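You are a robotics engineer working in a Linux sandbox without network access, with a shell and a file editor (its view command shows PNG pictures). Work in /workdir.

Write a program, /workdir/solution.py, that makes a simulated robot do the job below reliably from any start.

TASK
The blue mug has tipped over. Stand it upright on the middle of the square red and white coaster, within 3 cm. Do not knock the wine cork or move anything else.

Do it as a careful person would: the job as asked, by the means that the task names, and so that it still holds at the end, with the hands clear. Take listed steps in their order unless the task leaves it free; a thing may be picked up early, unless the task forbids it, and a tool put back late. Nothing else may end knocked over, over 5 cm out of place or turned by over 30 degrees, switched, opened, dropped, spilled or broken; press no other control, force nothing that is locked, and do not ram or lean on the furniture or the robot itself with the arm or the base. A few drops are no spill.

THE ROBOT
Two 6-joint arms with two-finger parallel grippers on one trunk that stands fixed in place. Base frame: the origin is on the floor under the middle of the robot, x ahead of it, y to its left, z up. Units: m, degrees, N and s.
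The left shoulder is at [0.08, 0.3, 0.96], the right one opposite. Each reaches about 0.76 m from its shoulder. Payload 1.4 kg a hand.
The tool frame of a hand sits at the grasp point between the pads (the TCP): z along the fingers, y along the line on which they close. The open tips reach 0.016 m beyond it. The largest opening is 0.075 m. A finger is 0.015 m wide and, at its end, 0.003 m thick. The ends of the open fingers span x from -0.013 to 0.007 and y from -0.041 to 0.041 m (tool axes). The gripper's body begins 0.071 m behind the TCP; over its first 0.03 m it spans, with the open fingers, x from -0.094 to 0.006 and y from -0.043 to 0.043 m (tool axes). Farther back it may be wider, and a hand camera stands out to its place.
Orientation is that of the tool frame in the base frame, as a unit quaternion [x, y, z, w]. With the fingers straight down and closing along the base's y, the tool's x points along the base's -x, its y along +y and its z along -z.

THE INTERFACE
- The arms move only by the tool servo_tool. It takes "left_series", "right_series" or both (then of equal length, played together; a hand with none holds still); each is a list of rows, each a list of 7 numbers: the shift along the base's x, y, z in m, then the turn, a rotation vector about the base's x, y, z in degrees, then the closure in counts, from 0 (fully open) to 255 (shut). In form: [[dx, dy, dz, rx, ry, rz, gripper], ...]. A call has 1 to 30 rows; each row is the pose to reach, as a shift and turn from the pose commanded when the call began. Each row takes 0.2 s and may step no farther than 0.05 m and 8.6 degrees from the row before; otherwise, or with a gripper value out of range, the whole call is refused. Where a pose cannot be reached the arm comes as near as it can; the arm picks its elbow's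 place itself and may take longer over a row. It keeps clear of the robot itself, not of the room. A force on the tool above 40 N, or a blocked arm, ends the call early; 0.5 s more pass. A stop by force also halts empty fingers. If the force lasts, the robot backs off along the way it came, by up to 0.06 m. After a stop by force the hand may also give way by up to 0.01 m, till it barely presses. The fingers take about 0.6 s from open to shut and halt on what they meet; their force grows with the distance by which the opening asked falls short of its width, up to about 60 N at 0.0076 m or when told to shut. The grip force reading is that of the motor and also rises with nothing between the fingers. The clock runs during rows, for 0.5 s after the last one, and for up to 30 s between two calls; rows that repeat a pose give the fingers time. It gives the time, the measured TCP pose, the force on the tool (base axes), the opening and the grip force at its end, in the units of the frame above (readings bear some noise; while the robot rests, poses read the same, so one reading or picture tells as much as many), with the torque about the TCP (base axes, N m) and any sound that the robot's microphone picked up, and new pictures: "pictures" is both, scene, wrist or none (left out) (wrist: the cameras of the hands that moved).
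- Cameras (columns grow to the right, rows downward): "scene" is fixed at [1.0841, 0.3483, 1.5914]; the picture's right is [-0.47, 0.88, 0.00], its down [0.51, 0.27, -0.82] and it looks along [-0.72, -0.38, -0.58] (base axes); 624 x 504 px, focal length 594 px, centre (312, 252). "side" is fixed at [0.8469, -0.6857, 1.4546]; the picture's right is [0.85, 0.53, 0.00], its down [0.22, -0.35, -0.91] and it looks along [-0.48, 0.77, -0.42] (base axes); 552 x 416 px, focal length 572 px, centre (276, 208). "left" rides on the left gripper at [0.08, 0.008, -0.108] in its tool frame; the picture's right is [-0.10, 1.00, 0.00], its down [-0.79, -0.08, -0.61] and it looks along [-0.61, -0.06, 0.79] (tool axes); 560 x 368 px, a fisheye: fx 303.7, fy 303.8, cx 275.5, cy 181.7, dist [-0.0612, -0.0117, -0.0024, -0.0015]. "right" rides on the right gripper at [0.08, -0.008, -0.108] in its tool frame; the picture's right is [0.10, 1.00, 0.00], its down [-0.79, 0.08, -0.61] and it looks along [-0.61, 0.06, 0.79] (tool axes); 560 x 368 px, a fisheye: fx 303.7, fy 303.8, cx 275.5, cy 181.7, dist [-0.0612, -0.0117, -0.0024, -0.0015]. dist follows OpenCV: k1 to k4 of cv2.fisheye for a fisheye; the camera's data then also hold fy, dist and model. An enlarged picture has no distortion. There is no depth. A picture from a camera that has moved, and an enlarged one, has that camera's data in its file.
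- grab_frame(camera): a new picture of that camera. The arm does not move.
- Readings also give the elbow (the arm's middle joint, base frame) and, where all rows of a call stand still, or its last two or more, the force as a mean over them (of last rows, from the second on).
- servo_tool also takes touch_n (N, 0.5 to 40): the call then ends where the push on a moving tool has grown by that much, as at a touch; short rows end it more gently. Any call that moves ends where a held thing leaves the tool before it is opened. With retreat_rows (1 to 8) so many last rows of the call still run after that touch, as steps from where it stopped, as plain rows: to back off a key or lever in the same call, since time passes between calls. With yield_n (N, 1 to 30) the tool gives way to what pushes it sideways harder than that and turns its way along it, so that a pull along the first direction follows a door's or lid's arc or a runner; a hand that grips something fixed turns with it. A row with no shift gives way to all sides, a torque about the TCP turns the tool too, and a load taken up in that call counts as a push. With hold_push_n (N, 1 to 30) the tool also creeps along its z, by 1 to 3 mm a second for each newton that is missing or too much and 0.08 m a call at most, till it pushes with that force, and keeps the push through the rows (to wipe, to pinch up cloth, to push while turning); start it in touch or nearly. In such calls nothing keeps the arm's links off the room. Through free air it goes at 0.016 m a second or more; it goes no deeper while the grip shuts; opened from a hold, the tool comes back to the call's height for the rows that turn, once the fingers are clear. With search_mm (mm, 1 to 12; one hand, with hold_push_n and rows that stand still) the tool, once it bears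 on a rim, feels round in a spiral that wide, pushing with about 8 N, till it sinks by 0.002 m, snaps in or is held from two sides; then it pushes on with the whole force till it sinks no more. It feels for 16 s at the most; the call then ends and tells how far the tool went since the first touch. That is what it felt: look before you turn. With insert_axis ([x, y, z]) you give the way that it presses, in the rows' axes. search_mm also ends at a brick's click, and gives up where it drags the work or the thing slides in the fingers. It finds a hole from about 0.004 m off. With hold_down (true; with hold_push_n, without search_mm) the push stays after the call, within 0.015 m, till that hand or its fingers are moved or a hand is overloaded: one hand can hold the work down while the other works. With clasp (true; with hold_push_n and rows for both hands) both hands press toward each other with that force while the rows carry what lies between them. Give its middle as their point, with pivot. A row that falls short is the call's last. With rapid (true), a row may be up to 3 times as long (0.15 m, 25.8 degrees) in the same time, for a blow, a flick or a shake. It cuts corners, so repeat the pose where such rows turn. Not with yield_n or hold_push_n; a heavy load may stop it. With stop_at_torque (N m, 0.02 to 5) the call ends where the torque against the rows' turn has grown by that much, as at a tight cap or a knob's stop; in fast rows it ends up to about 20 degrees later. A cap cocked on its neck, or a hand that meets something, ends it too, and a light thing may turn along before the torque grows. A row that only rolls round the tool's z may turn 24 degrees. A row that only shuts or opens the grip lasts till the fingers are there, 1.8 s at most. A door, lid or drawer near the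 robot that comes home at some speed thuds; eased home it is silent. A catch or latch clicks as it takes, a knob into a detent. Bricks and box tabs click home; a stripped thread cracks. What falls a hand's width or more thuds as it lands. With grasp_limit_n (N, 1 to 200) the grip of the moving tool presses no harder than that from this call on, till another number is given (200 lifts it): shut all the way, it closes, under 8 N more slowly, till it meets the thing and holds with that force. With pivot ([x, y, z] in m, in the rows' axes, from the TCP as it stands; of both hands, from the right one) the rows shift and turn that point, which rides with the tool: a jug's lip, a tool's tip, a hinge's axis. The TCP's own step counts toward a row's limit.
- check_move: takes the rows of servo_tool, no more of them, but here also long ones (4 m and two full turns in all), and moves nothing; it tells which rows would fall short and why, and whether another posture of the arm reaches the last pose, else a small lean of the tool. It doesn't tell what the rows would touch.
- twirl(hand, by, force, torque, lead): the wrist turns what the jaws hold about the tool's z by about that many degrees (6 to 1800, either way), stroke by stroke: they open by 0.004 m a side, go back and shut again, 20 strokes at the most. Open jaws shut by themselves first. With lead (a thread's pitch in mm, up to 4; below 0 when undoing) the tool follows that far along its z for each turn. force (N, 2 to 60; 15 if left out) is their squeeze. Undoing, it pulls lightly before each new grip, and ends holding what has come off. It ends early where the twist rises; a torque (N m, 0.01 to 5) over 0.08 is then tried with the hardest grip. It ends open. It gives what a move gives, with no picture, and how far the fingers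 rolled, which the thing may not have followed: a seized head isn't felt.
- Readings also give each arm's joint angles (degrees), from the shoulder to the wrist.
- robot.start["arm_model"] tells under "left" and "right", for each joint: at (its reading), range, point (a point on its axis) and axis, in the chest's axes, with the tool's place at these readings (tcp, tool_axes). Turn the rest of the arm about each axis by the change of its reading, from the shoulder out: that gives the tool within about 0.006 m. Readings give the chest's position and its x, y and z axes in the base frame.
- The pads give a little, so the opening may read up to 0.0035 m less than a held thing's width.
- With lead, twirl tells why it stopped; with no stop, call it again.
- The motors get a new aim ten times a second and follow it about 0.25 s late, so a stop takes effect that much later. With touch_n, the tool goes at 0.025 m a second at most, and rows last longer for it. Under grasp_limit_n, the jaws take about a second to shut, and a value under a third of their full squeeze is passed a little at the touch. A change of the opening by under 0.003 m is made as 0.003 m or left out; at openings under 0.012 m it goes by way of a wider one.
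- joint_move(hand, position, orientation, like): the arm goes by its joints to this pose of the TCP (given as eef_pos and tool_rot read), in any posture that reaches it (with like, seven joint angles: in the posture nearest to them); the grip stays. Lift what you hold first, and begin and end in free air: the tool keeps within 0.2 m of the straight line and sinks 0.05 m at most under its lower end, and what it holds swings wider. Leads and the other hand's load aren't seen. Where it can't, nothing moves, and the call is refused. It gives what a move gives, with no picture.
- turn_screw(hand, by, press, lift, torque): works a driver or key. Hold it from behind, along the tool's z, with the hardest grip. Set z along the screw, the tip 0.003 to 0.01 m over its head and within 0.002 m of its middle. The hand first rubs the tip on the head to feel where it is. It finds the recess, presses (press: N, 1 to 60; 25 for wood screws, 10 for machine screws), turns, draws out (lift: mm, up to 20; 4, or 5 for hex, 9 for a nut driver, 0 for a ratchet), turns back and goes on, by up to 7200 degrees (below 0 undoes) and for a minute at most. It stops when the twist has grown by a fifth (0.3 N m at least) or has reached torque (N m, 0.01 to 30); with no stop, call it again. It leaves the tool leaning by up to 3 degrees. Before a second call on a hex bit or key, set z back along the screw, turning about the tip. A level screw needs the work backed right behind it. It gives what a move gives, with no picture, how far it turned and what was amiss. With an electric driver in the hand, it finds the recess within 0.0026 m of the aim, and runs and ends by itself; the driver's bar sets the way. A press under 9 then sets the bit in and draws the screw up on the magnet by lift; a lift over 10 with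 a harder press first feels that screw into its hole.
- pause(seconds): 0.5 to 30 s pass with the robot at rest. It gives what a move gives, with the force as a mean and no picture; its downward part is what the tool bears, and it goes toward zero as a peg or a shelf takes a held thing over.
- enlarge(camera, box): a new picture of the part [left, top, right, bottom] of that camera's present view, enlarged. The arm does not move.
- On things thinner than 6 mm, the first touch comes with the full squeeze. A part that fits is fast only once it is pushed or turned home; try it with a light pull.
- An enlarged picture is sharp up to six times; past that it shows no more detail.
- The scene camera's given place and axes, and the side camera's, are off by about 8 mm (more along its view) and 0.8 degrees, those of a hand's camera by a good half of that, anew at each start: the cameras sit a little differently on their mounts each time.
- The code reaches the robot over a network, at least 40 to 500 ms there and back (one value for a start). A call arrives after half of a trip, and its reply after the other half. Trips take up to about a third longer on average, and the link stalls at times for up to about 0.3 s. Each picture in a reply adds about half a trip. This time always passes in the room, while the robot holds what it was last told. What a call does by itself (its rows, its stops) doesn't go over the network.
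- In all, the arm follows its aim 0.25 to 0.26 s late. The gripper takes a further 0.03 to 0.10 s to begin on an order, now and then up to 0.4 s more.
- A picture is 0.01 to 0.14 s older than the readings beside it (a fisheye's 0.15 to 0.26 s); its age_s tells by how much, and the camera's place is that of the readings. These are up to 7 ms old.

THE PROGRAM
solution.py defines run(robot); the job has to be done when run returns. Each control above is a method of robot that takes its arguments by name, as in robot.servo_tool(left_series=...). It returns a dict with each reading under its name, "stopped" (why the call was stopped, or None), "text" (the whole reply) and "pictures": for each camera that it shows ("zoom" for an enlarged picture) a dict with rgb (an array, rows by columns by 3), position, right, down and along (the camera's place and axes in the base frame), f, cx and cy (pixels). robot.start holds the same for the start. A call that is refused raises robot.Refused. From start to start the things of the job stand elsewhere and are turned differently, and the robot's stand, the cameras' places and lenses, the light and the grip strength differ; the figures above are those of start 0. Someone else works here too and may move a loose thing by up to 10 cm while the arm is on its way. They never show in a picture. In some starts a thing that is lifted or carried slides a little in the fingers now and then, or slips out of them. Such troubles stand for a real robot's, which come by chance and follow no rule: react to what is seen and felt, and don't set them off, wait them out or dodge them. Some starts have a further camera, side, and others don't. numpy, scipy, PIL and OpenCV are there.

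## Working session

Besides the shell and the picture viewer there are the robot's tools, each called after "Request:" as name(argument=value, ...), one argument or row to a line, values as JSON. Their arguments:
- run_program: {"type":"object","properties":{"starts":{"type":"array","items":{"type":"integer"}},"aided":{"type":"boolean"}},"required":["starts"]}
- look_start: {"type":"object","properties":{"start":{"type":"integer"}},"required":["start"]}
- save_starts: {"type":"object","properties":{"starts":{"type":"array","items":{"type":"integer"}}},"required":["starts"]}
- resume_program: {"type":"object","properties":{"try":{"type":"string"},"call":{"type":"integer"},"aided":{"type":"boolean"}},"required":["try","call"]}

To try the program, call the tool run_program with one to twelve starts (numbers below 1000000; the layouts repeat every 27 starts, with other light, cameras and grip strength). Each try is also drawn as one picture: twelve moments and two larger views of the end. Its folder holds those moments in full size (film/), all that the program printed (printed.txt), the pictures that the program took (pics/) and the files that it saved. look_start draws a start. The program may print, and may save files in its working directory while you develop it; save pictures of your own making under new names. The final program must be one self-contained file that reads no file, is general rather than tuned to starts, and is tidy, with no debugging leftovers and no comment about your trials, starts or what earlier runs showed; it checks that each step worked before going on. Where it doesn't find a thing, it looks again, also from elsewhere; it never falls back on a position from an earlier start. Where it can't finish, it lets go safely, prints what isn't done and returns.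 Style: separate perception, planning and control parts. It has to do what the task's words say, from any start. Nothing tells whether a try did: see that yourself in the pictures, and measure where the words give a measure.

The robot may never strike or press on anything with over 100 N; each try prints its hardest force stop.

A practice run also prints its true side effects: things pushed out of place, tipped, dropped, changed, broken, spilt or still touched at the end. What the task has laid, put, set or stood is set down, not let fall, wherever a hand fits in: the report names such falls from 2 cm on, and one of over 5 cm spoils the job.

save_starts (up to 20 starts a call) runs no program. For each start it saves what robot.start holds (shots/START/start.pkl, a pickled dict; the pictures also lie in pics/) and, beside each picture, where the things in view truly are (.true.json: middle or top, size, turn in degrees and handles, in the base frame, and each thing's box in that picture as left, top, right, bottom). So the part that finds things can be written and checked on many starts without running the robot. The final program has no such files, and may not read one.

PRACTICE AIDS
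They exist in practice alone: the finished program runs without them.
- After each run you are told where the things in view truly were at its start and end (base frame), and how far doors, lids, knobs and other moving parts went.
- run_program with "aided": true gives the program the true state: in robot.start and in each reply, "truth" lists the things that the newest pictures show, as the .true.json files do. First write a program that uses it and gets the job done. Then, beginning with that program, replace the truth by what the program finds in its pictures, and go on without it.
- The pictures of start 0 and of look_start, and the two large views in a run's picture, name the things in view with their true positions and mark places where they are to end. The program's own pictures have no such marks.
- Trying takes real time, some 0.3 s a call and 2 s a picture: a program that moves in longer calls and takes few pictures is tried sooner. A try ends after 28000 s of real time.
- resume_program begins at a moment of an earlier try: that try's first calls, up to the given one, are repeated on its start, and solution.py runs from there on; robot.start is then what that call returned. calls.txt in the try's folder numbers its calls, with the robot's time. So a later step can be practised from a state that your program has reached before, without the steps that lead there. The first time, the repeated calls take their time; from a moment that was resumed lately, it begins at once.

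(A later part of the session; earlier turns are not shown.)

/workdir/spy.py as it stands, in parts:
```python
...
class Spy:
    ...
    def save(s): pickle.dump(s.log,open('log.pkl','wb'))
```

View /tmp/a.png

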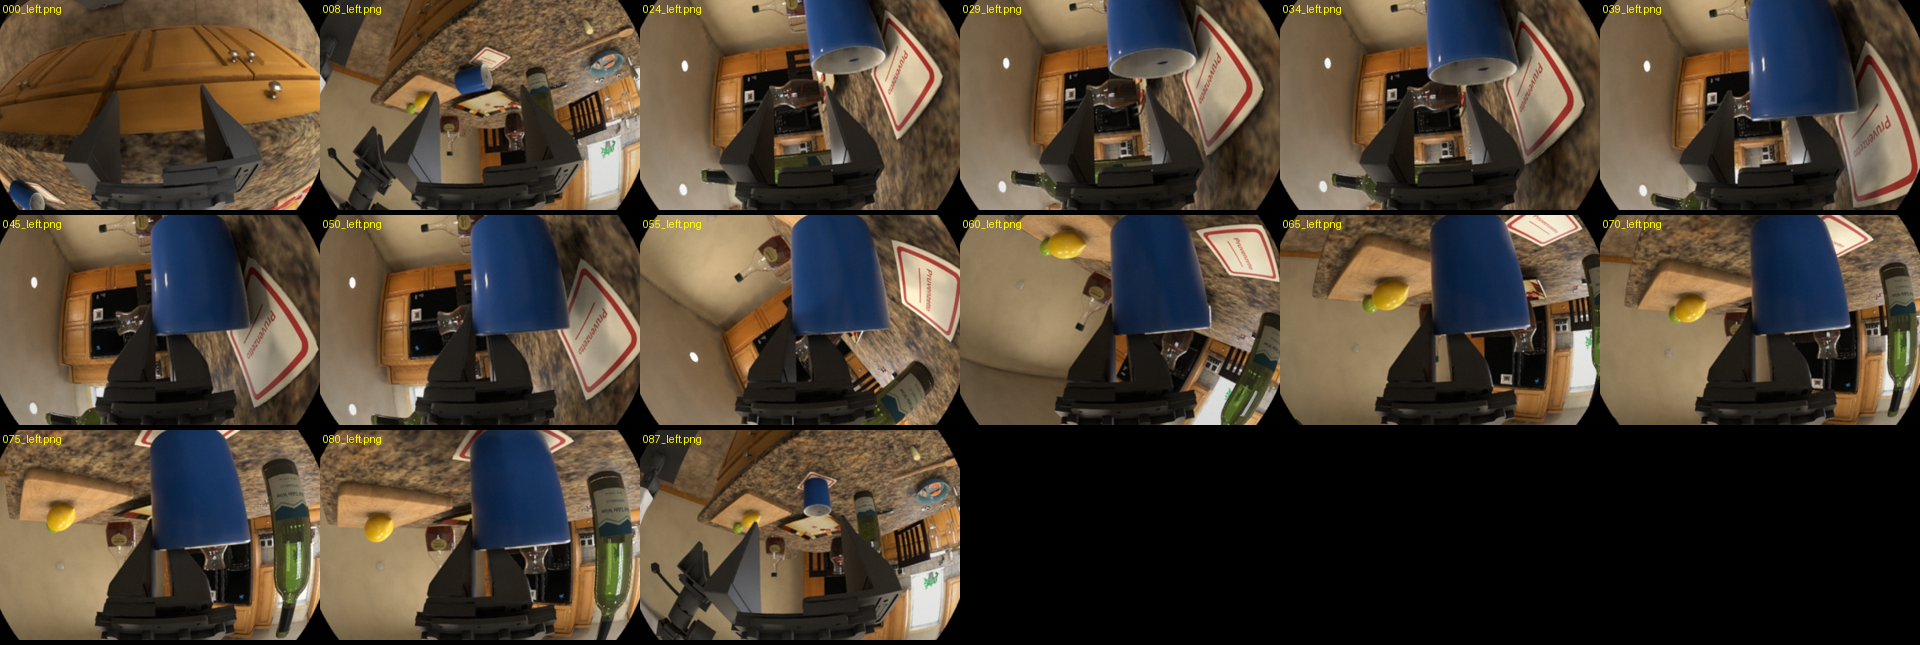

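View /tmp/c.png

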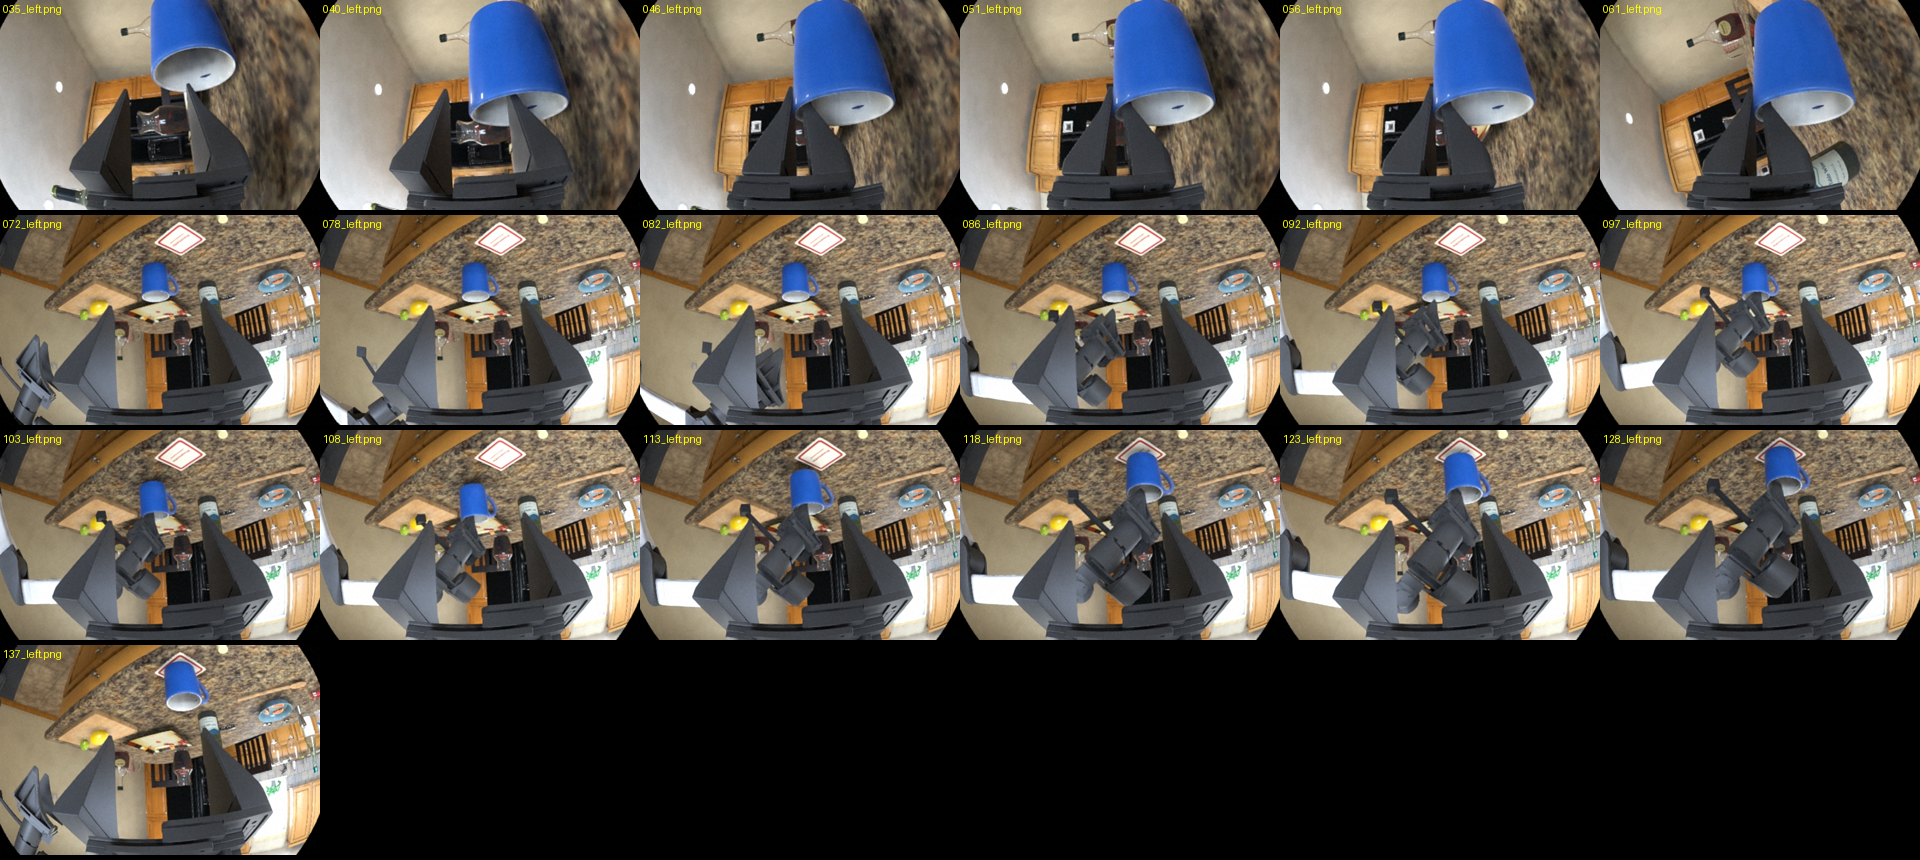

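```bash
cd /workdir && python3 - <<'EOF'
import glob,os,json,numpy as np
from PIL import Image,ImageDraw
run='017_start640019'
out=[]
for c in ('side','right'):
    fs=sorted(glob.glob(f'runs/{run}/pics/*_{c}.png'))
    if c=='right': fs=fs[1:]
    im=np.asarray(Image.open(fs[0]).convert('RGB')).astype(int)
    Image.open(fs[0]).save(f'/tmp/first_{c}.png')
    print(c,len(fs),im.shape)
EOF
grep -n servo runs/017_start640019/calls.txt | tr '\n' ';'; sed -n '55,75p' runs/017_start1024/calls.txt | tr '\n' ';'; python3 -c "
from PIL import Image
a,b=Image.open('/tmp/first_side.png'),Image.open('/tmp/first_right.png');S=Image.new('RGB',(a.width+b.width,max(a.height,b.height)));S.paste(a,(0,0));S.paste(b,(a.width,0));S.save('/tmp/c.png')"
```

```text
side 17 (416, 552, 3)
right 16 (368, 560, 3)
1:1 1.8 s servo_tool;2:2 3.3 s servo_tool;3:3 6.2 s servo_tool;4:4 8.8 s servo_tool;9:9 18.0 s servo_tool;13:13 22.1 s servo_tool;17:17 27.7 s servo_tool;22:22 30.5 s servo_tool;27:27 32.6 s servo_tool;32:32 35.8 s servo_tool;37:37 38.5 s servo_tool;38:38 40.1 s servo_tool;43:43 42.1 s servo_tool;48:48 45.2 s servo_tool;53:53 48.1 s servo_tool;58:58 51.0 s servo_tool;63:63 54.0 s servo_tool;68:68 57.1 s servo_tool;73:73 60.4 s servo_tool;78:78 62.6 s servo_tool;79:79 64.5 s servo_tool;80:80 68.2 s servo_tool;55 43.1 s grab_frame;56 43.2 s grab_frame;57 43.3 s grab_frame;58 43.4 s grab_frame;59 45.4 s servo_tool;60 46.8 s servo_tool;61 47.7 s servo_tool;62 49.1 s servo_tool;63 52.6 s servo_tool;64 55.7 s servo_tool;65 55.8 s grab_frame;66 55.9 s grab_frame;67 56.0 s grab_frame;68 56.1 s grab_frame;69 62.6 s servo_tool;70 62.7 s grab_frame;71 62.8 s grab_frame;72 62.9 s grab_frame;73 64.8 s servo_tool;74 64.8 s grab_frame;75 64.9 s grab_frame;
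```

View /tmp/c.png

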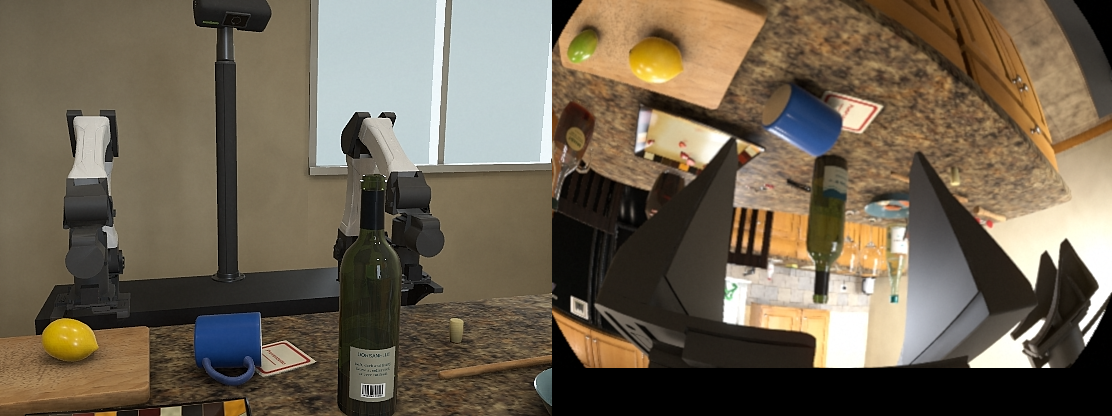

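```bash
cd /workdir && python3 - <<'EOF'
import glob,os
from PIL import Image,ImageDraw
run='017_start640019'
fs=sorted(glob.glob(f'runs/{run}/pics/*_side.png'))
w,h=320,240
S=Image.new('RGB',(6*w,3*h))
for i,f in enumerate(fs):
    im=Image.open(f).convert('RGB').crop((180,280,340,400)).resize((w,h),Image.LANCZOS)
    d=ImageDraw.Draw(im);d.text((3,3),os.path.basename(f),fill='yellow')
    for (x,y) in ((316,361),(286,340)):
        X,Y=(x-180)*2,(y-280)*2;d.line((X-4,Y,X+4,Y),fill='lime');d.line((X,Y-4,X,Y+4),fill='lime')
    S.paste(im,(i%6*w,i//6*h))
S.save('/tmp/c.png')
EOF
```

```text
(no output)
```

View /tmp/c.png

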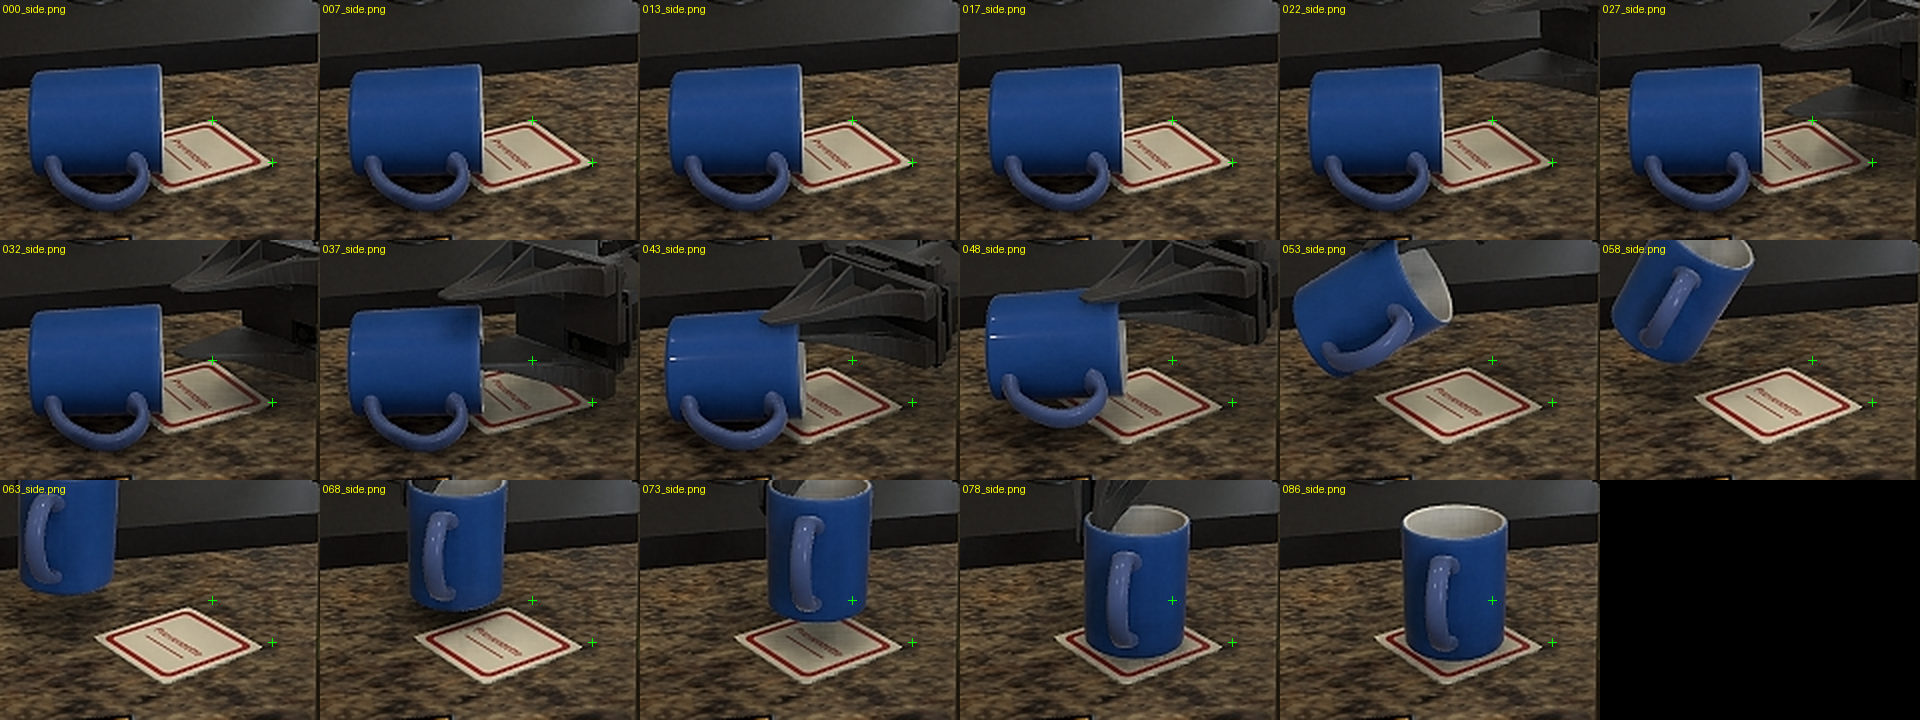

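Request:
run_program(
  starts=[2711,2738,2765,2792,2819,2846,2873,2900],
)

```text
start 2711: the program ran to its end; ended at 167 s after 141 calls; force stops 0; side effects: none; picture: runs/018_start2711/film.png
truly, at the start (base frame, m): mug middle [0.56, -0.087, 0.931], turned -11.0 degrees; coaster middle [0.538, -0.011, 0.901], turned 16.0 degrees; wine cork middle [0.546, 0.297, 0.919], turned 15.0 degrees; lemon middle [0.512, -0.31, 0.95], turned -112.0 degrees; wooden board middle [0.52, -0.37, 0.911], turned -90.0 degrees; lime middle [0.527, -0.45, 0.945], turned -62.0 degrees; serving drawer middle [0.576, -0.185, 0.761], slid to 0.0 (shut 0.0, open 0.4); wooden spoon middle [0.652, 0.35, 0.908], turned 92.0 degrees; bar drawer middle [0.576, 0.5, 0.762], slid to 0.0 (shut 0.0, open 0.4)
truly, at the end (base frame, m): mug middle [0.599, -0.028, 0.949], turned -19.0 degrees; coaster middle [0.584, -0.025, 0.901], turned 12.0 degrees; wine cork middle [0.546, 0.297, 0.919], turned 15.0 degrees; lemon middle [0.512, -0.31, 0.95], turned -112.0 degrees; wooden board middle [0.52, -0.37, 0.911], turned -90.0 degrees; lime middle [0.527, -0.45, 0.945], turned -62.0 degrees; red wine bottle middle [0.704, 0.07, 1.049], turned -102.0 degrees
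truly, parts that move: serving drawer slides from 0 (shut) to 400 (open) mm: 0 at the start, 0 to 0 on the way, 0 at the end; bar drawer slides from 0 (shut) to 400 (open) mm: 0 at the start, 0 to 0 on the way, 0 at the end; corkscrew worm turns from 0 (shut) to 90 (open) degrees: -0 at the start, -0 to -0 on the way, -0 at the end; corkscrew lever turns from 0 (shut) to 130 (open) degrees: 0 at the start, 0 to 0 on the way, 0 at the end
The mug stands on the middle of the coaster.

start 2738: the program ran to its end; ended at 71 s after 86 calls; force stops 0; side effects: none; picture: runs/018_start2738/film.png
truly, at the start (base frame, m): mug middle [0.56, -0.087, 0.931], turned -11.0 degrees; coaster middle [0.538, -0.011, 0.901], turned 16.0 degrees; wine cork middle [0.546, 0.297, 0.919], turned 15.0 degrees; lemon middle [0.512, -0.31, 0.95], turned -112.0 degrees; wooden board middle [0.52, -0.37, 0.911], turned -90.0 degrees; lime middle [0.527, -0.45, 0.945], turned -62.0 degrees; serving drawer middle [0.576, -0.185, 0.761], slid to 0.0 (shut 0.0, open 0.4); wooden spoon middle [0.652, 0.35, 0.908], turned 92.0 degrees; bar drawer middle [0.576, 0.5, 0.762], slid to 0.0 (shut 0.0, open 0.4)
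truly, at the end (base frame, m): mug middle [0.55, -0.019, 0.949], turned -34.0 degrees; coaster middle [0.538, -0.011, 0.901], turned 16.0 degrees; wine cork middle [0.546, 0.297, 0.919], turned 15.0 degrees; lemon middle [0.512, -0.31, 0.95], turned -112.0 degrees; wooden board middle [0.52, -0.37, 0.911], turned -90.0 degrees; lime middle [0.527, -0.45, 0.945], turned -62.0 degrees; red wine bottle middle [0.704, 0.07, 1.049], turned -102.0 degrees
truly, parts that move: serving drawer slides from 0 (shut) to 400 (open) mm: 0 at the start, 0 to 0 on the way, 0 at the end; bar drawer slides from 0 (shut) to 400 (open) mm: 0 at the start, 0 to 0 on the way, 0 at the end; corkscrew worm turns from 0 (shut) to 90 (open) degrees: -0 at the start, -0 to -0 on the way, -0 at the end; corkscrew lever turns from 0 (shut) to 130 (open) degrees: 0 at the start, 0 to 0 on the way, 0 at the end
The mug stands on the middle of the coaster.

start 2765: the program ran to its end; ended at 66 s after 85 calls; force stops 0; side effects: none; picture: runs/018_start2765/film.png
truly, at the start (base frame, m): mug middle [0.56, -0.087, 0.931], turned -11.0 degrees; coaster middle [0.538, -0.011, 0.901], turned 16.0 degrees; wine cork middle [0.546, 0.297, 0.919], turned 15.0 degrees; lemon middle [0.512, -0.31, 0.95], turned -112.0 degrees; wooden board middle [0.52, -0.37, 0.911], turned -90.0 degrees; lime middle [0.527, -0.45, 0.945], turned -62.0 degrees; serving drawer middle [0.576, -0.185, 0.761], slid to 0.0 (shut 0.0, open 0.4); wooden spoon middle [0.652, 0.35, 0.908], turned 92.0 degrees; bar drawer middle [0.576, 0.5, 0.762], slid to 0.0 (shut 0.0, open 0.4)
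truly, at the end (base frame, m): mug middle [0.565, -0.023, 0.949], turned -22.0 degrees; coaster middle [0.551, -0.016, 0.901], turned 16.0 degrees; wine cork middle [0.546, 0.297, 0.919], turned 15.0 degrees; lemon middle [0.512, -0.31, 0.95], turned -112.0 degrees; wooden board middle [0.52, -0.37, 0.911], turned -90.0 degrees; lime middle [0.527, -0.45, 0.945], turned -62.0 degrees; red wine bottle middle [0.704, 0.07, 1.049], turned -102.0 degrees
truly, parts that move: serving drawer slides from 0 (shut) to 400 (open) mm: 0 at the start, 0 to 0 on the way, 0 at the end; bar drawer slides from 0 (shut) to 400 (open) mm: 0 at the start, 0 to 0 on the way, 0 at the end; corkscrew worm turns from 0 (shut) to 90 (open) degrees: -0 at the start, -0 to -0 on the way, -0 at the end; corkscrew lever turns from 0 (shut) to 130 (open) degrees: 0 at the start, 0 to 0 on the way, 0 at the end
The mug stands on the middle of the coaster.

start 2792: the program ran to its end; ended at 112 s after 128 calls; force stops 0; side effects: none; picture: runs/018_start2792/film.png
truly, at the start (base frame, m): mug middle [0.56, -0.087, 0.931], turned -11.0 degrees; coaster middle [0.538, -0.011, 0.901], turned 16.0 degrees; wine cork middle [0.546, 0.297, 0.919], turned 15.0 degrees; lemon middle [0.512, -0.31, 0.95], turned -112.0 degrees; wooden board middle [0.52, -0.37, 0.911], turned -90.0 degrees; lime middle [0.527, -0.45, 0.945], turned -62.0 degrees; serving drawer middle [0.576, -0.185, 0.761], slid to 0.0 (shut 0.0, open 0.4); wooden spoon middle [0.652, 0.35, 0.908], turned 92.0 degrees; bar drawer middle [0.576, 0.5, 0.762], slid to 0.0 (shut 0.0, open 0.4)
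truly, at the end (base frame, m): mug middle [0.585, -0.015, 0.949], turned 16.0 degrees; coaster middle [0.569, -0.017, 0.901], turned 7.0 degrees; wine cork middle [0.546, 0.297, 0.919], turned 15.0 degrees; lemon middle [0.512, -0.31, 0.95], turned -112.0 degrees; wooden board middle [0.52, -0.37, 0.911], turned -90.0 degrees; lime middle [0.527, -0.45, 0.945], turned -62.0 degrees; red wine bottle middle [0.704, 0.07, 1.049], turned -102.0 degrees
truly, parts that move: serving drawer slides from 0 (shut) to 400 (open) mm: 0 at the start, 0 to 0 on the way, 0 at the end; bar drawer slides from 0 (shut) to 400 (open) mm: 0 at the start, 0 to 0 on the way, 0 at the end; corkscrew worm turns from 0 (shut) to 90 (open) degrees: -0 at the start, -0 to -0 on the way, -0 at the end; corkscrew lever turns from 0 (shut) to 130 (open) degrees: 0 at the start, 0 to 0 on the way, 0 at the end
The mug stands on the middle of the coaster.

start 2819: the program ran to its end; ended at 410 s after 257 calls; force stops 1, the hardest at 41 N; side effects: coaster was pushed out of place; picture: runs/018_start2819/film.png
truly, at the start (base frame, m): mug middle [0.56, -0.087, 0.931], turned -11.0 degrees; coaster middle [0.538, -0.011, 0.901], turned 16.0 degrees; wine cork middle [0.546, 0.297, 0.919], turned 15.0 degrees; lemon middle [0.512, -0.31, 0.95], turned -112.0 degrees; wooden board middle [0.52, -0.37, 0.911], turned -90.0 degrees; lime middle [0.527, -0.45, 0.945], turned -62.0 degrees; serving drawer middle [0.576, -0.185, 0.761], slid to 0.0 (shut 0.0, open 0.4); wooden spoon middle [0.652, 0.35, 0.908], turned 92.0 degrees; bar drawer middle [0.576, 0.5, 0.762], slid to 0.0 (shut 0.0, open 0.4)
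truly, at the end (base frame, m): mug middle [0.584, -0.168, 0.939], turned 6.0 degrees; coaster middle [0.611, -0.016, 0.901], turned -15.0 degrees; wine cork middle [0.546, 0.297, 0.919], turned 15.0 degrees; lemon middle [0.512, -0.31, 0.95], turned -112.0 degrees; wooden board middle [0.52, -0.37, 0.911], turned -90.0 degrees; lime middle [0.527, -0.45, 0.945], turned -62.0 degrees; serving drawer middle [0.576, -0.185, 0.761], slid to 0.0 (shut 0.0, open 0.4); red wine bottle middle [0.704, 0.07, 1.049], turned -102.0 degrees
truly, parts that move: serving drawer slides from 0 (shut) to 400 (open) mm: 0 at the start, 0 to 0 on the way, 0 at the end; bar drawer slides from 0 (shut) to 400 (open) mm: 0 at the start, 0 to 0 on the way, 0 at the end; corkscrew worm turns from 0 (shut) to 90 (open) degrees: -0 at the start, -0 to -0 on the way, -0 at the end; corkscrew lever turns from 0 (shut) to 130 (open) degrees: 0 at the start, 0 to 0 on the way, 0 at the end
Not done: the mug does not stand upright.

start 2846: the program ran to its end; ended at 76 s after 84 calls; force stops 0; side effects: none; picture: runs/018_start2846/film.png
truly, at the start (base frame, m): mug middle [0.56, -0.087, 0.931], turned -11.0 degrees; coaster middle [0.538, -0.011, 0.901], turned 16.0 degrees; wine cork middle [0.546, 0.297, 0.919], turned 15.0 degrees; lemon middle [0.512, -0.31, 0.95], turned -112.0 degrees; wooden board middle [0.52, -0.37, 0.911], turned -90.0 degrees; lime middle [0.527, -0.45, 0.945], turned -62.0 degrees; serving drawer middle [0.576, -0.185, 0.761], slid to 0.0 (shut 0.0, open 0.4); wooden spoon middle [0.652, 0.35, 0.908], turned 92.0 degrees; bar drawer middle [0.576, 0.5, 0.762], slid to 0.0 (shut 0.0, open 0.4)
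truly, at the end (base frame, m): mug middle [0.551, -0.021, 0.949], turned -26.0 degrees; coaster middle [0.538, -0.011, 0.901], turned 15.0 degrees; wine cork middle [0.546, 0.297, 0.919], turned 15.0 degrees; lemon middle [0.512, -0.31, 0.95], turned -112.0 degrees; wooden board middle [0.52, -0.37, 0.911], turned -90.0 degrees; lime middle [0.527, -0.45, 0.945], turned -62.0 degrees; red wine bottle middle [0.704, 0.07, 1.049], turned -102.0 degrees
truly, parts that move: serving drawer slides from 0 (shut) to 400 (open) mm: 0 at the start, 0 to 0 on the way, 0 at the end; bar drawer slides from 0 (shut) to 400 (open) mm: 0 at the start, 0 to 0 on the way, 0 at the end; corkscrew worm turns from 0 (shut) to 90 (open) degrees: -0 at the start, -0 to -0 on the way, -0 at the end; corkscrew lever turns from 0 (shut) to 130 (open) degrees: 0 at the start, 0 to 0 on the way, 0 at the end
The mug stands on the middle of the coaster.

start 2873: the program ran to its end; ended at 94 s after 85 calls; force stops 0; side effects: none; picture: runs/018_start2873/film.png
truly, at the start (base frame, m): mug middle [0.56, -0.087, 0.931], turned -11.0 degrees; coaster middle [0.538, -0.011, 0.901], turned 16.0 degrees; wine cork middle [0.546, 0.297, 0.919], turned 15.0 degrees; lemon middle [0.512, -0.31, 0.95], turned -112.0 degrees; wooden board middle [0.52, -0.37, 0.911], turned -90.0 degrees; lime middle [0.527, -0.45, 0.945], turned -62.0 degrees; serving drawer middle [0.576, -0.185, 0.761], slid to 0.0 (shut 0.0, open 0.4); wooden spoon middle [0.652, 0.35, 0.908], turned 92.0 degrees; bar drawer middle [0.576, 0.5, 0.762], slid to 0.0 (shut 0.0, open 0.4)
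truly, at the end (base frame, m): mug middle [0.55, -0.016, 0.949], turned -23.0 degrees; coaster middle [0.538, -0.011, 0.901], turned 16.0 degrees; wine cork middle [0.546, 0.297, 0.919], turned 15.0 degrees; lemon middle [0.512, -0.31, 0.95], turned -112.0 degrees; wooden board middle [0.52, -0.37, 0.911], turned -90.0 degrees; lime middle [0.527, -0.45, 0.945], turned -62.0 degrees; red wine bottle middle [0.704, 0.07, 1.049], turned -102.0 degrees
truly, parts that move: serving drawer slides from 0 (shut) to 400 (open) mm: 0 at the start, 0 to 0 on the way, 0 at the end; bar drawer slides from 0 (shut) to 400 (open) mm: 0 at the start, 0 to 0 on the way, 0 at the end; corkscrew lever turns from 0 (shut) to 130 (open) degrees: 0 at the start, 0 to 0 on the way, 0 at the end; corkscrew worm turns from 0 (shut) to 90 (open) degrees: -0 at the start, -0 to -0 on the way, -0 at the end
The mug stands on the middle of the coaster.

start 2900: the program ran to its end; ended at 65 s after 90 calls; force stops 0; side effects: none; picture: runs/018_start2900/film.png
truly, at the start (base frame, m): mug middle [0.56, -0.087, 0.931], turned -11.0 degrees; coaster middle [0.538, -0.011, 0.901], turned 16.0 degrees; wine cork middle [0.546, 0.297, 0.919], turned 15.0 degrees; lemon middle [0.512, -0.31, 0.95], turned -112.0 degrees; wooden board middle [0.52, -0.37, 0.911], turned -90.0 degrees; lime middle [0.527, -0.45, 0.945], turned -62.0 degrees; serving drawer middle [0.576, -0.185, 0.761], slid to 0.0 (shut 0.0, open 0.4); wooden spoon middle [0.652, 0.35, 0.908], turned 92.0 degrees; bar drawer middle [0.576, 0.5, 0.762], slid to 0.0 (shut 0.0, open 0.4)
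truly, at the end (base frame, m): mug middle [0.549, -0.014, 0.949], turned -19.0 degrees; coaster middle [0.538, -0.011, 0.901], turned 16.0 degrees; wine cork middle [0.546, 0.297, 0.919], turned 15.0 degrees; lemon middle [0.512, -0.31, 0.95], turned -112.0 degrees; wooden board middle [0.52, -0.37, 0.911], turned -90.0 degrees; lime middle [0.527, -0.45, 0.945], turned -62.0 degrees; red wine bottle middle [0.704, 0.07, 1.049], turned -102.0 degrees
truly, parts that move: serving drawer slides from 0 (shut) to 400 (open) mm: 0 at the start, 0 to 0 on the way, 0 at the end; bar drawer slides from 0 (shut) to 400 (open) mm: 0 at the start, 0 to 0 on the way, 0 at the end; corkscrew worm turns from 0 (shut) to 90 (open) degrees: -0 at the start, -0 to -0 on the way, -0 at the end; corkscrew lever turns from 0 (shut) to 130 (open) degrees: 0 at the start, 0 to 0 on the way, 0 at the end
The mug stands on the middle of the coaster.
```

View /workdir/runs/018_start2819/film.png

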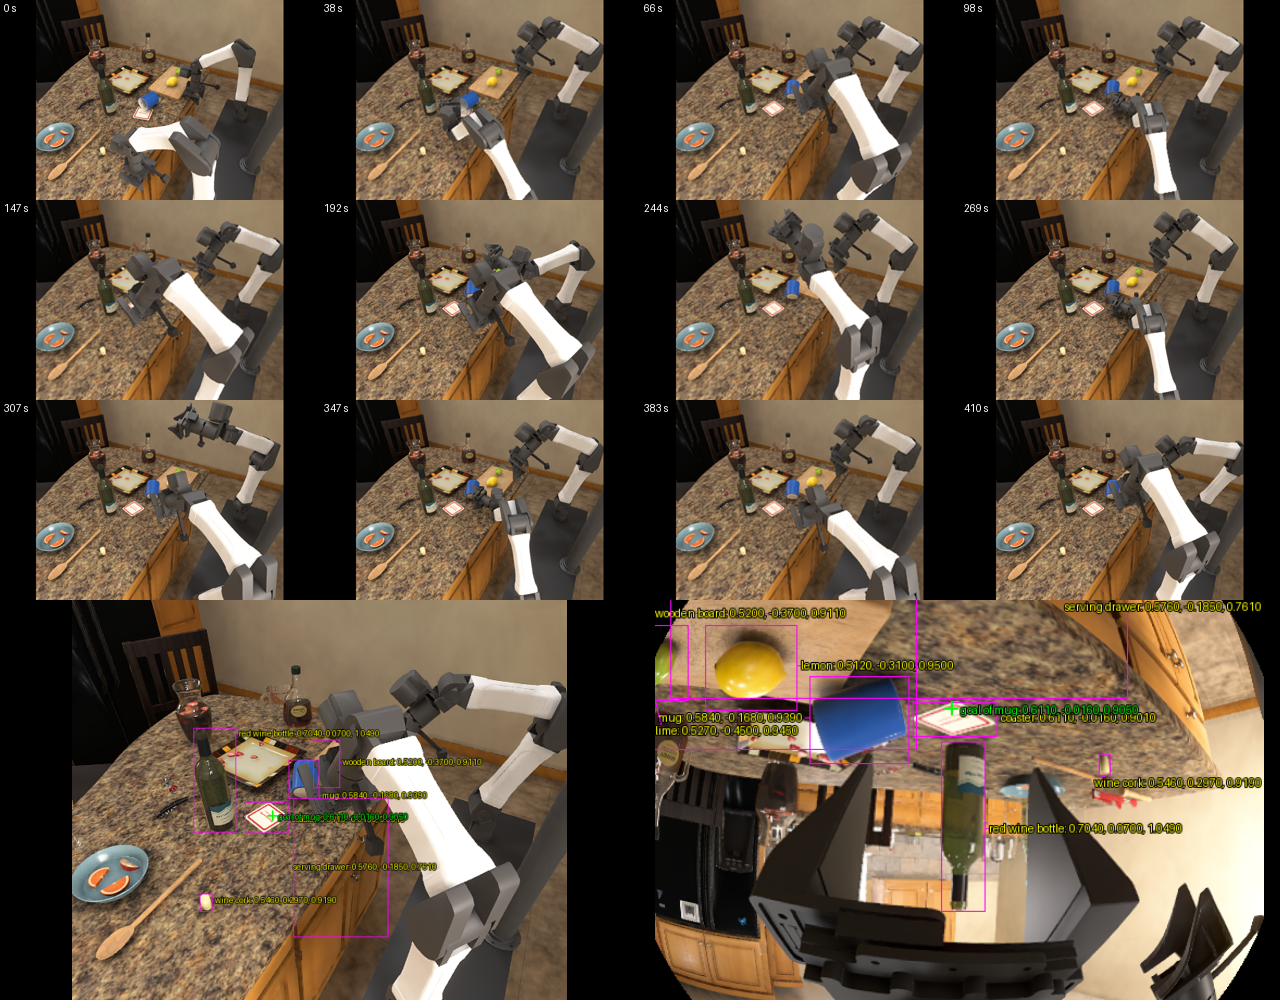

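```bash
cd /workdir && cp solution.py solution_v1_44tries.py && cp -r parts parts_v1 && ls . parts && cat build.py tr.sh && grep servo runs/018_start2819/calls.txt | cut -d' ' -f1,2 | tr '\n' ';'; ls runs/018_start2819/pics | grep side.png | tr '\n' ' '
```

```text
.:
__pycache__
build.py
built.py
cl.py
dev.py
edit.py
feas.py
grid.py
kin.py
kin0.py
mk_surveys.py
montage.py
old
parts
parts_v1
pics
reg.py
runs
sheet.py
shots
solution.py
solution_v1_44tries.py
spy.py
start0
t_bare.py
t_bare2.py
t_bot.py
t_col.py
t_cork2.py
t_cork3.py
t_cork4.py
t_cork5.py
t_front.py
t_mock.py
t_mouth.py
t_moved.py
t_mug.py
t_plan.py
t_posts.py
t_refresh.py
t_reg.py
t_shape.py
t_things.py
t_track.py
t_upright.py
tr.sh
trace_run.py
v
vd.py
vlog.py
xl.py

parts:
0_head.py
1_geometry.py
2_perception.py
3_planning.py
4_control.py
5_task.py
import glob,sys
src="\n\n".join(open(f).read().rstrip("\n")+"\n" for f in sorted(glob.glob('/workdir/parts/*.py')))
open('/workdir/built.py','w').write(src)
open('/workdir/solution.py','w').write(src if sys.argv[1]=='final' else f"import sys; sys.path.insert(0,'/workdir')\nimport trace_run\n# {hash(src)}\ndef run(robot): trace_run.run(robot,{sys.argv[2] if len(sys.argv)>2 else ''})\n")
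#!/bin/bash
# compact trace: tr.sh run start
sed -E 's/ cerr \[[^]]*\]//; s/t0 //; s/, /,/g; s/ views//; s/np.float64//g; s/true //; s/ room / r/; s/ depth / d/; s/ open / o/; s/ bias / b/; s/ err / e/' runs/$1_start$2/trace.txt | grep -v -E '^(carry|set_down|reach True|pick_up True|convey True)' 
1 2.0;2 3.7;3 6.8;4 9.7;9 20.3;13 25.5;17 32.4;22 36.7;23 37.8;28 42.4;29 43.5;34 47.6;35 49.5;40 53.0;45 57.6;46 59.3;47 61.0;48 65.7;53 75.5;54 78.5;58 84.1;62 89.4;63 92.3;68 96.9;69 98.0;74 101.9;75 102.9;80 106.8;81 108.1;86 112.2;87 113.8;88 117.3;89 118.4;90 120.7;95 130.8;96 134.2;97 137.5;102 146.6;103 150.2;108 159.8;109 163.6;114 171.9;115 174.1;120 185.3;124 191.3;128 198.1;133 202.3;134 205.8;135 209.7;136 213.6;141 223.3;145 227.2;146 231.1;151 240.7;152 243.9;156 249.6;160 255.0;161 258.1;166 262.7;167 263.8;172 267.6;173 268.7;178 272.6;179 273.8;184 277.7;185 279.4;186 283.2;187 287.5;188 291.6;189 295.0;194 307.0;198 311.2;199 314.4;200 317.8;201 321.0;206 332.8;210 338.5;214 343.9;215 346.9;220 351.4;225 355.5;226 356.8;231 360.9;232 362.6;237 366.7;238 368.3;239 372.5;240 376.5;241 381.0;242 382.9;247 394.4;251 398.9;252 402.4;253 407.4;000_side.png 007_side.png 013_side.png 017_side.png 022_side.png 029_side.png 036_side.png 043_side.png 048_side.png 058_side.png 065_side.png 070_side.png 076_side.png 083_side.png 089_side.png 095_side.png 105_side.png 113_side.png 120_side.png 127_side.png 134_side.png 140_side.png 144_side.png 148_side.png 157_side.png 162_side.png 167_side.png 174_side.png 178_side.png 183_side.png 189_side.png 195_side.png 201_side.png 212_side.png 217_side.png 224_side.png 229_side.png 233_side.png 238_side.png 243_side.png 249_side.png 255_side.png 266_side.png 271_side.png 277_side.png 
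```

```bash
cd /workdir && sed -n '/^# Planning/,/^# Control/p' solution.py
```

```text
# Planning
# ======================================================================

PINCH_DEPTH, PINCH_SPAN = 0.028, 0.042
FINGER_WEDGE = np.radians(40)
ENTRY_OPENING, RELEASE_OPENING = 0.048, 0.036
CARRY_HEIGHT = 0.024
HANDLE_SHARE = 0.019
TOO_COSTLY = 100.0


@dataclass
class Pinch:
    """A hold on the rim: by which arm, the tool's pose in the mug's frame, and the joint path toward it."""
    hand: str
    grip: np.ndarray
    path: np.ndarray
    reaches_goal: bool


def lookout(kin, target):
    """Joint values that raise a hand and show its camera the counter round a target."""
    away = np.asarray(target) - kin.base[:2]
    shoulder, elbow, pitch = (np.interp(np.linalg.norm(away), [0.42, 0.69, 0.93], values)
                              for values in ([-20, 0, 0], [0, -27, -32], [82, 81, 78]))
    return np.array([np.arctan2(away[1], away[0]), *np.radians([shoulder, elbow, pitch, 0, 0])])


def off_centre(mug, coaster):
    """How far the mug's axis, or its middle with the handle, is from the coaster's middle."""
    middles = apply(mug, np.array([[0, 0, 0], [HANDLE_SHARE, 0, 0]]))
    return np.linalg.norm(middles[:, :2] - coaster, axis=1).max()


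def rim_grip(angle, lean, side):
    """The tool's pose in the mug's frame for a pinch at this angle round the rim.

    The tool leans about its closing line. What the wedge-shaped finger has inside
    the mug is centred on the wall, and kept narrow enough to lie against it.
    """
    outward = radial(angle)
    across = np.cross(side * outward, -UP)
    z = -UP * np.cos(lean) - across * np.sin(lean)
    x = np.cross(side * outward, z)
    tip = FINGERTIP * z
    slopes = np.tan(lean), np.tan(min(lean - FINGER_WEDGE, 0))
    spread = slopes[0] - slopes[1]
    depth = min(PINCH_DEPTH, PINCH_SPAN / spread)
    middle = tip @ across + depth * np.mean(slopes) + 0.0033 * np.sin(lean) * min(spread, 1)
    p = outward * (MUG_RADIUS - 0.005) - across * middle + UP * (MUG_HEIGHT - depth - tip[2])
    return pose(np.column_stack([x, side * outward, z]), p)


def pinch_depth(grip):
    """How far past the rim the fingertips are."""
    return MUG_HEIGHT - grip[..., 2, 3] - FINGERTIP * grip[..., 2, 2]


def drawn_out(grip, clearance):
    """The grip moved back along the finger's wedge until the tips are this clear of the rim."""
    back = grip[..., :3, :3] @ [-np.sin(FINGER_WEDGE / 2), 0, -np.cos(FINGER_WEDGE / 2)]
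    length = (pinch_depth(grip) + clearance) / np.maximum(back[..., 2], 0.5)
    return shifted(grip, back * length[..., None])


def approach_poses(mug, grip):
    """The tool's poses on the way in: for a first look, before the mouth, and at the pinch."""
    look = shifted(mug @ drawn_out(grip, 0.032), UP * 0.03 * (1 - mug[2, 2]))
    return np.stack([look, mug @ drawn_out(grip, 0.012), mug @ grip], -3)


def room(middles, radii, posts):
    """Least distance from balls to upright cylinders (x, y, radius, top)."""
    least = np.full(middles.shape[:-2], 1.0)
    for x, y, radius, top in posts:
        out, over = np.hypot(middles[..., 0] - x, middles[..., 1] - y) - radius, middles[..., 2] - top
        distance = np.hypot(np.maximum(out, 0), np.maximum(over, 0)) + np.minimum(np.maximum(out, over), 0)
        least = np.minimum(least, (distance - radii).min(-1))
    return least


def tightness(margin, ample):
    """A cost that is nothing where a margin is ample and too much where it is used up."""
    return 0.4 * np.maximum(ample - margin, 0) ** 2 / (ample * np.maximum(margin, ample / 1000))


def posture_cost(kin, q, opening, posts, ample=0.055):
    middles, radii = kin.balls(q, opening)
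    return (tightness(kin.margin(q), np.radians(20))
            + tightness((middles[..., 2] - radii).min(-1) - COUNTER - 0.003, 0.03)
            + 4 * tightness(room(middles, radii, posts) - 0.006, ample))


def tool_cost(kin, tools, opening, posts):
    q, spare = kin.inverse(tools)
    return posture_cost(kin, q, opening, posts) + tightness(spare, 0.05)


def holding_cost(kin, mugs, grip, posts):
    load = room(apply(mugs, MUG_BALLS[:, :3]), MUG_BALLS[:, 3], posts)
    return tool_cost(kin, mugs @ grip, 0.008, posts) + 4 * tightness(load - 0.002, 0.05)


def mug_posts(mug):
    """The mug as an obstacle."""
    balls = apply(mug, MUG_BALLS[:, :3])
    axis = apply(mug, np.outer([0.01, 0.0475, 0.085], UP))
    radius = MUG_RADIUS - 0.012 * (1 - abs(mug[2, 2]))
    return ([(x, y, radius, balls[:, 2].max()) for x, y, _ in axis]
            + [(x, y, 0.005, z + 0.005) for x, y, z in apply(mug, HANDLE_LINE)])


def best_stand(kin, grip, spot, posts):
    """The easiest way for this grip to stand the mug at a spot, and its cost.

    The mug is set a little off toward the side without the handle, so that it
    is central both with and without it.
    """
    swings = np.radians(np.arange(-100, 101, 10))
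    away = np.arctan2(spot[1] - kin.base[1], spot[0] - kin.base[0])
    yaws = away + swings - np.arctan2(grip[1, 2], grip[0, 2])
    mugs = pose(turn(2, yaws), np.append(spot, COUNTER) - radial(yaws) * HANDLE_SHARE / 3)
    low = holding_cost(kin, mugs, grip, posts)
    high = tool_cost(kin, mugs @ drawn_out(grip, 0.02), RELEASE_OPENING, posts)
    cost = np.maximum(low, high) + 0.1 * swings ** 2
    return mugs[np.argmin(cost)], cost.min()


def plan_transit(kin, start, end, opening, posts):
    """The freest joint path for the empty hand, straight or bowed, and whether it is clear."""
    s = np.linspace(0, 1, 41)[:, None]
    bows = np.random.default_rng(0).normal(size=(400, 2, 6)) * np.radians([10, 16, 14, 18, 12, 12])
    bows *= np.linspace(0, 1.5, len(bows))[:, None, None]
    paths = (start + s * (end - start)
             + bows[:, :1] * np.sin(np.pi * s) + 0.5 * bows[:, 1:] * np.sin(2 * np.pi * s))
    cost = posture_cost(kin, paths, opening, posts, ample=0.09)
    best = np.argmin(cost[:, 1:].mean(1) + 0.1 * np.abs(np.diff(paths, axis=1)).sum((1, 2)))
    return paths[best], cost[best, 3:].max() < TOO_COSTLY


def rim_grips(mug):
    """All pinches that keep clear of the handle, and how awkward each is."""
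    lying = mug_tilt(mug) > np.radians(45)
    top = np.arctan2(mug[2, 1], mug[2, 0]) if lying else 0.0
    options = [(offset, lean, side) for offset in np.radians(np.arange(-180, 180, 15))
               for lean in np.radians([0, 10, 20, 30, 35, 40, 45, 50, 55, 60, 65]) for side in (1, -1)
               if np.cos(top + offset) < np.cos(np.radians(50))]
    grips = np.array([rim_grip(top + offset, lean, side) for offset, lean, side in options])
    offsets, leans, _ = np.array(options).T
    return grips, (((leans - np.radians(30)) / np.radians(35)) ** 2 + lying * 0.6 * offsets ** 2
                   + 150 * (PINCH_DEPTH - pinch_depth(grips)))


def plan_pinch(arms, layout):
    """The best pinch that either arm has a clear way to, or None."""
    grips, awkward = rim_grips(layout.mug)
    approaches = approach_poses(layout.mug, grips)
    options = []
    for arm in arms:
        costs = tool_cost(arm.kin, approaches, ENTRY_OPENING, layout.posts).max(-1) + awkward
        for i in np.argsort(costs)[:40]:
            if costs[i] < TOO_COSTLY:
                stand = best_stand(arm.kin, grips[i], layout.coaster, layout.posts)[1]
                options.append((costs[i] + min(stand, 20.0), arm, i, stand < TOO_COSTLY))
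    for _, arm, i, reaches_goal in sorted(options, key=lambda option: option[0])[:20]:
        path, clear = plan_transit(arm.kin, arm.q, arm.kin.inverse(approaches[i, 0])[0], ENTRY_OPENING,
                                   layout.posts + mug_posts(layout.mug))
        if clear:
            return Pinch(arm.hand, grips[i], path, reaches_goal)
    return None


def carry_path(start, end, bow, height):
    """Mug poses from start to over end, low over the counter and bowed to one side."""
    s = np.linspace(0, 1, 25)
    A, B = (pose(T[:3, :3], mug_middle(T)) for T in (start, end))
    aside = np.cross(UP, unit(B[:3, 3] - A[:3, 3] + [1e-6, 0, 0]))
    mugs = shifted(between(A, B, s), np.outer(bow * np.sin(np.pi * s), aside))
    mugs = shifted(mugs, -mugs[:, :3, 2] * MUG_HEIGHT / 2)
    return at_height(mugs, CARRY_HEIGHT + (height - CARRY_HEIGHT) * np.minimum(1, 3 * np.sin(np.pi * s)))


def path_cost(kin, mugs, grip, layout):
    """What a way costs; it may begin as tight as it has to, but not twist the arm round."""
    cost = holding_cost(kin, mugs, grip, layout.posts)
    cost = np.where(cost <= cost[0], np.minimum(cost, 10.0), cost)
    jump = np.abs(np.diff(kin.inverse(mugs @ grip)[0], axis=0)).max()
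    unknown = 1 - layout.bareness(mug_middle(mugs))
    return (cost.max() + cost.mean()) / 2 + 2 * unknown.mean() + TOO_COSTLY * (jump > np.radians(25))


def plan_delivery(kin, grip, layout):
    """The mug's poses on the best way to hover over the coaster, or None."""
    end, cost = best_stand(kin, grip, layout.coaster, layout.posts)
    ways = [(carry_path(layout.mug, end, bow, height), 5 * abs(bow) + 30 * (height - CARRY_HEIGHT))
            for bow in (0, -0.03, 0.03, -0.06, 0.06, -0.1, 0.1) for height in (CARRY_HEIGHT, 0.06)]
    costs = [path_cost(kin, mugs, grip, layout) + extra for mugs, extra in ways]
    return ways[np.argmin(costs)][0] if max(cost, min(costs)) < TOO_COSTLY else None


def plan_righting(kin, grip, layout):
    """The mug's poses as it is turned upright over a bare spot well inside the counter, or None."""
    spots = counter_grid(0.02).reshape(-1, 3)[:, :2]
    away = np.linalg.norm(spots - mug_middle(layout.mug)[:2], axis=1)
    to_go = np.linalg.norm(spots - layout.coaster, axis=1)
    drawbacks = (3 * (away + to_go) + 0.5 * (to_go < 0.09) + 5 * (1 - layout.bareness(spots))
                 + 3 * tightness(spots[:, 0] - layout.front - 0.03, 0.11))
    best, least = None, TOO_COSTLY
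    for i in np.argsort(drawbacks)[:300]:
        if drawbacks[i] >= least:
            break
        end, cost = best_stand(kin, grip, spots[i], layout.posts)
        if drawbacks[i] + cost < least:
            mugs = carry_path(layout.mug, end, 0, CARRY_HEIGHT)
            cost += drawbacks[i] + path_cost(kin, mugs, grip, layout)
            if cost < least:
                best, least = mugs, cost
    return best


def strides(mugs):
    """A way cut into parts short enough to check the hold between them."""
    steps = np.array([gap(A, B) for A, B in zip(mugs, mugs[1:])]).sum(0)
    return np.array_split(mugs[1:], int(np.ceil(max(steps[0] / 0.075, steps[1] / np.radians(35), 1))))


# ======================================================================
# Control
```

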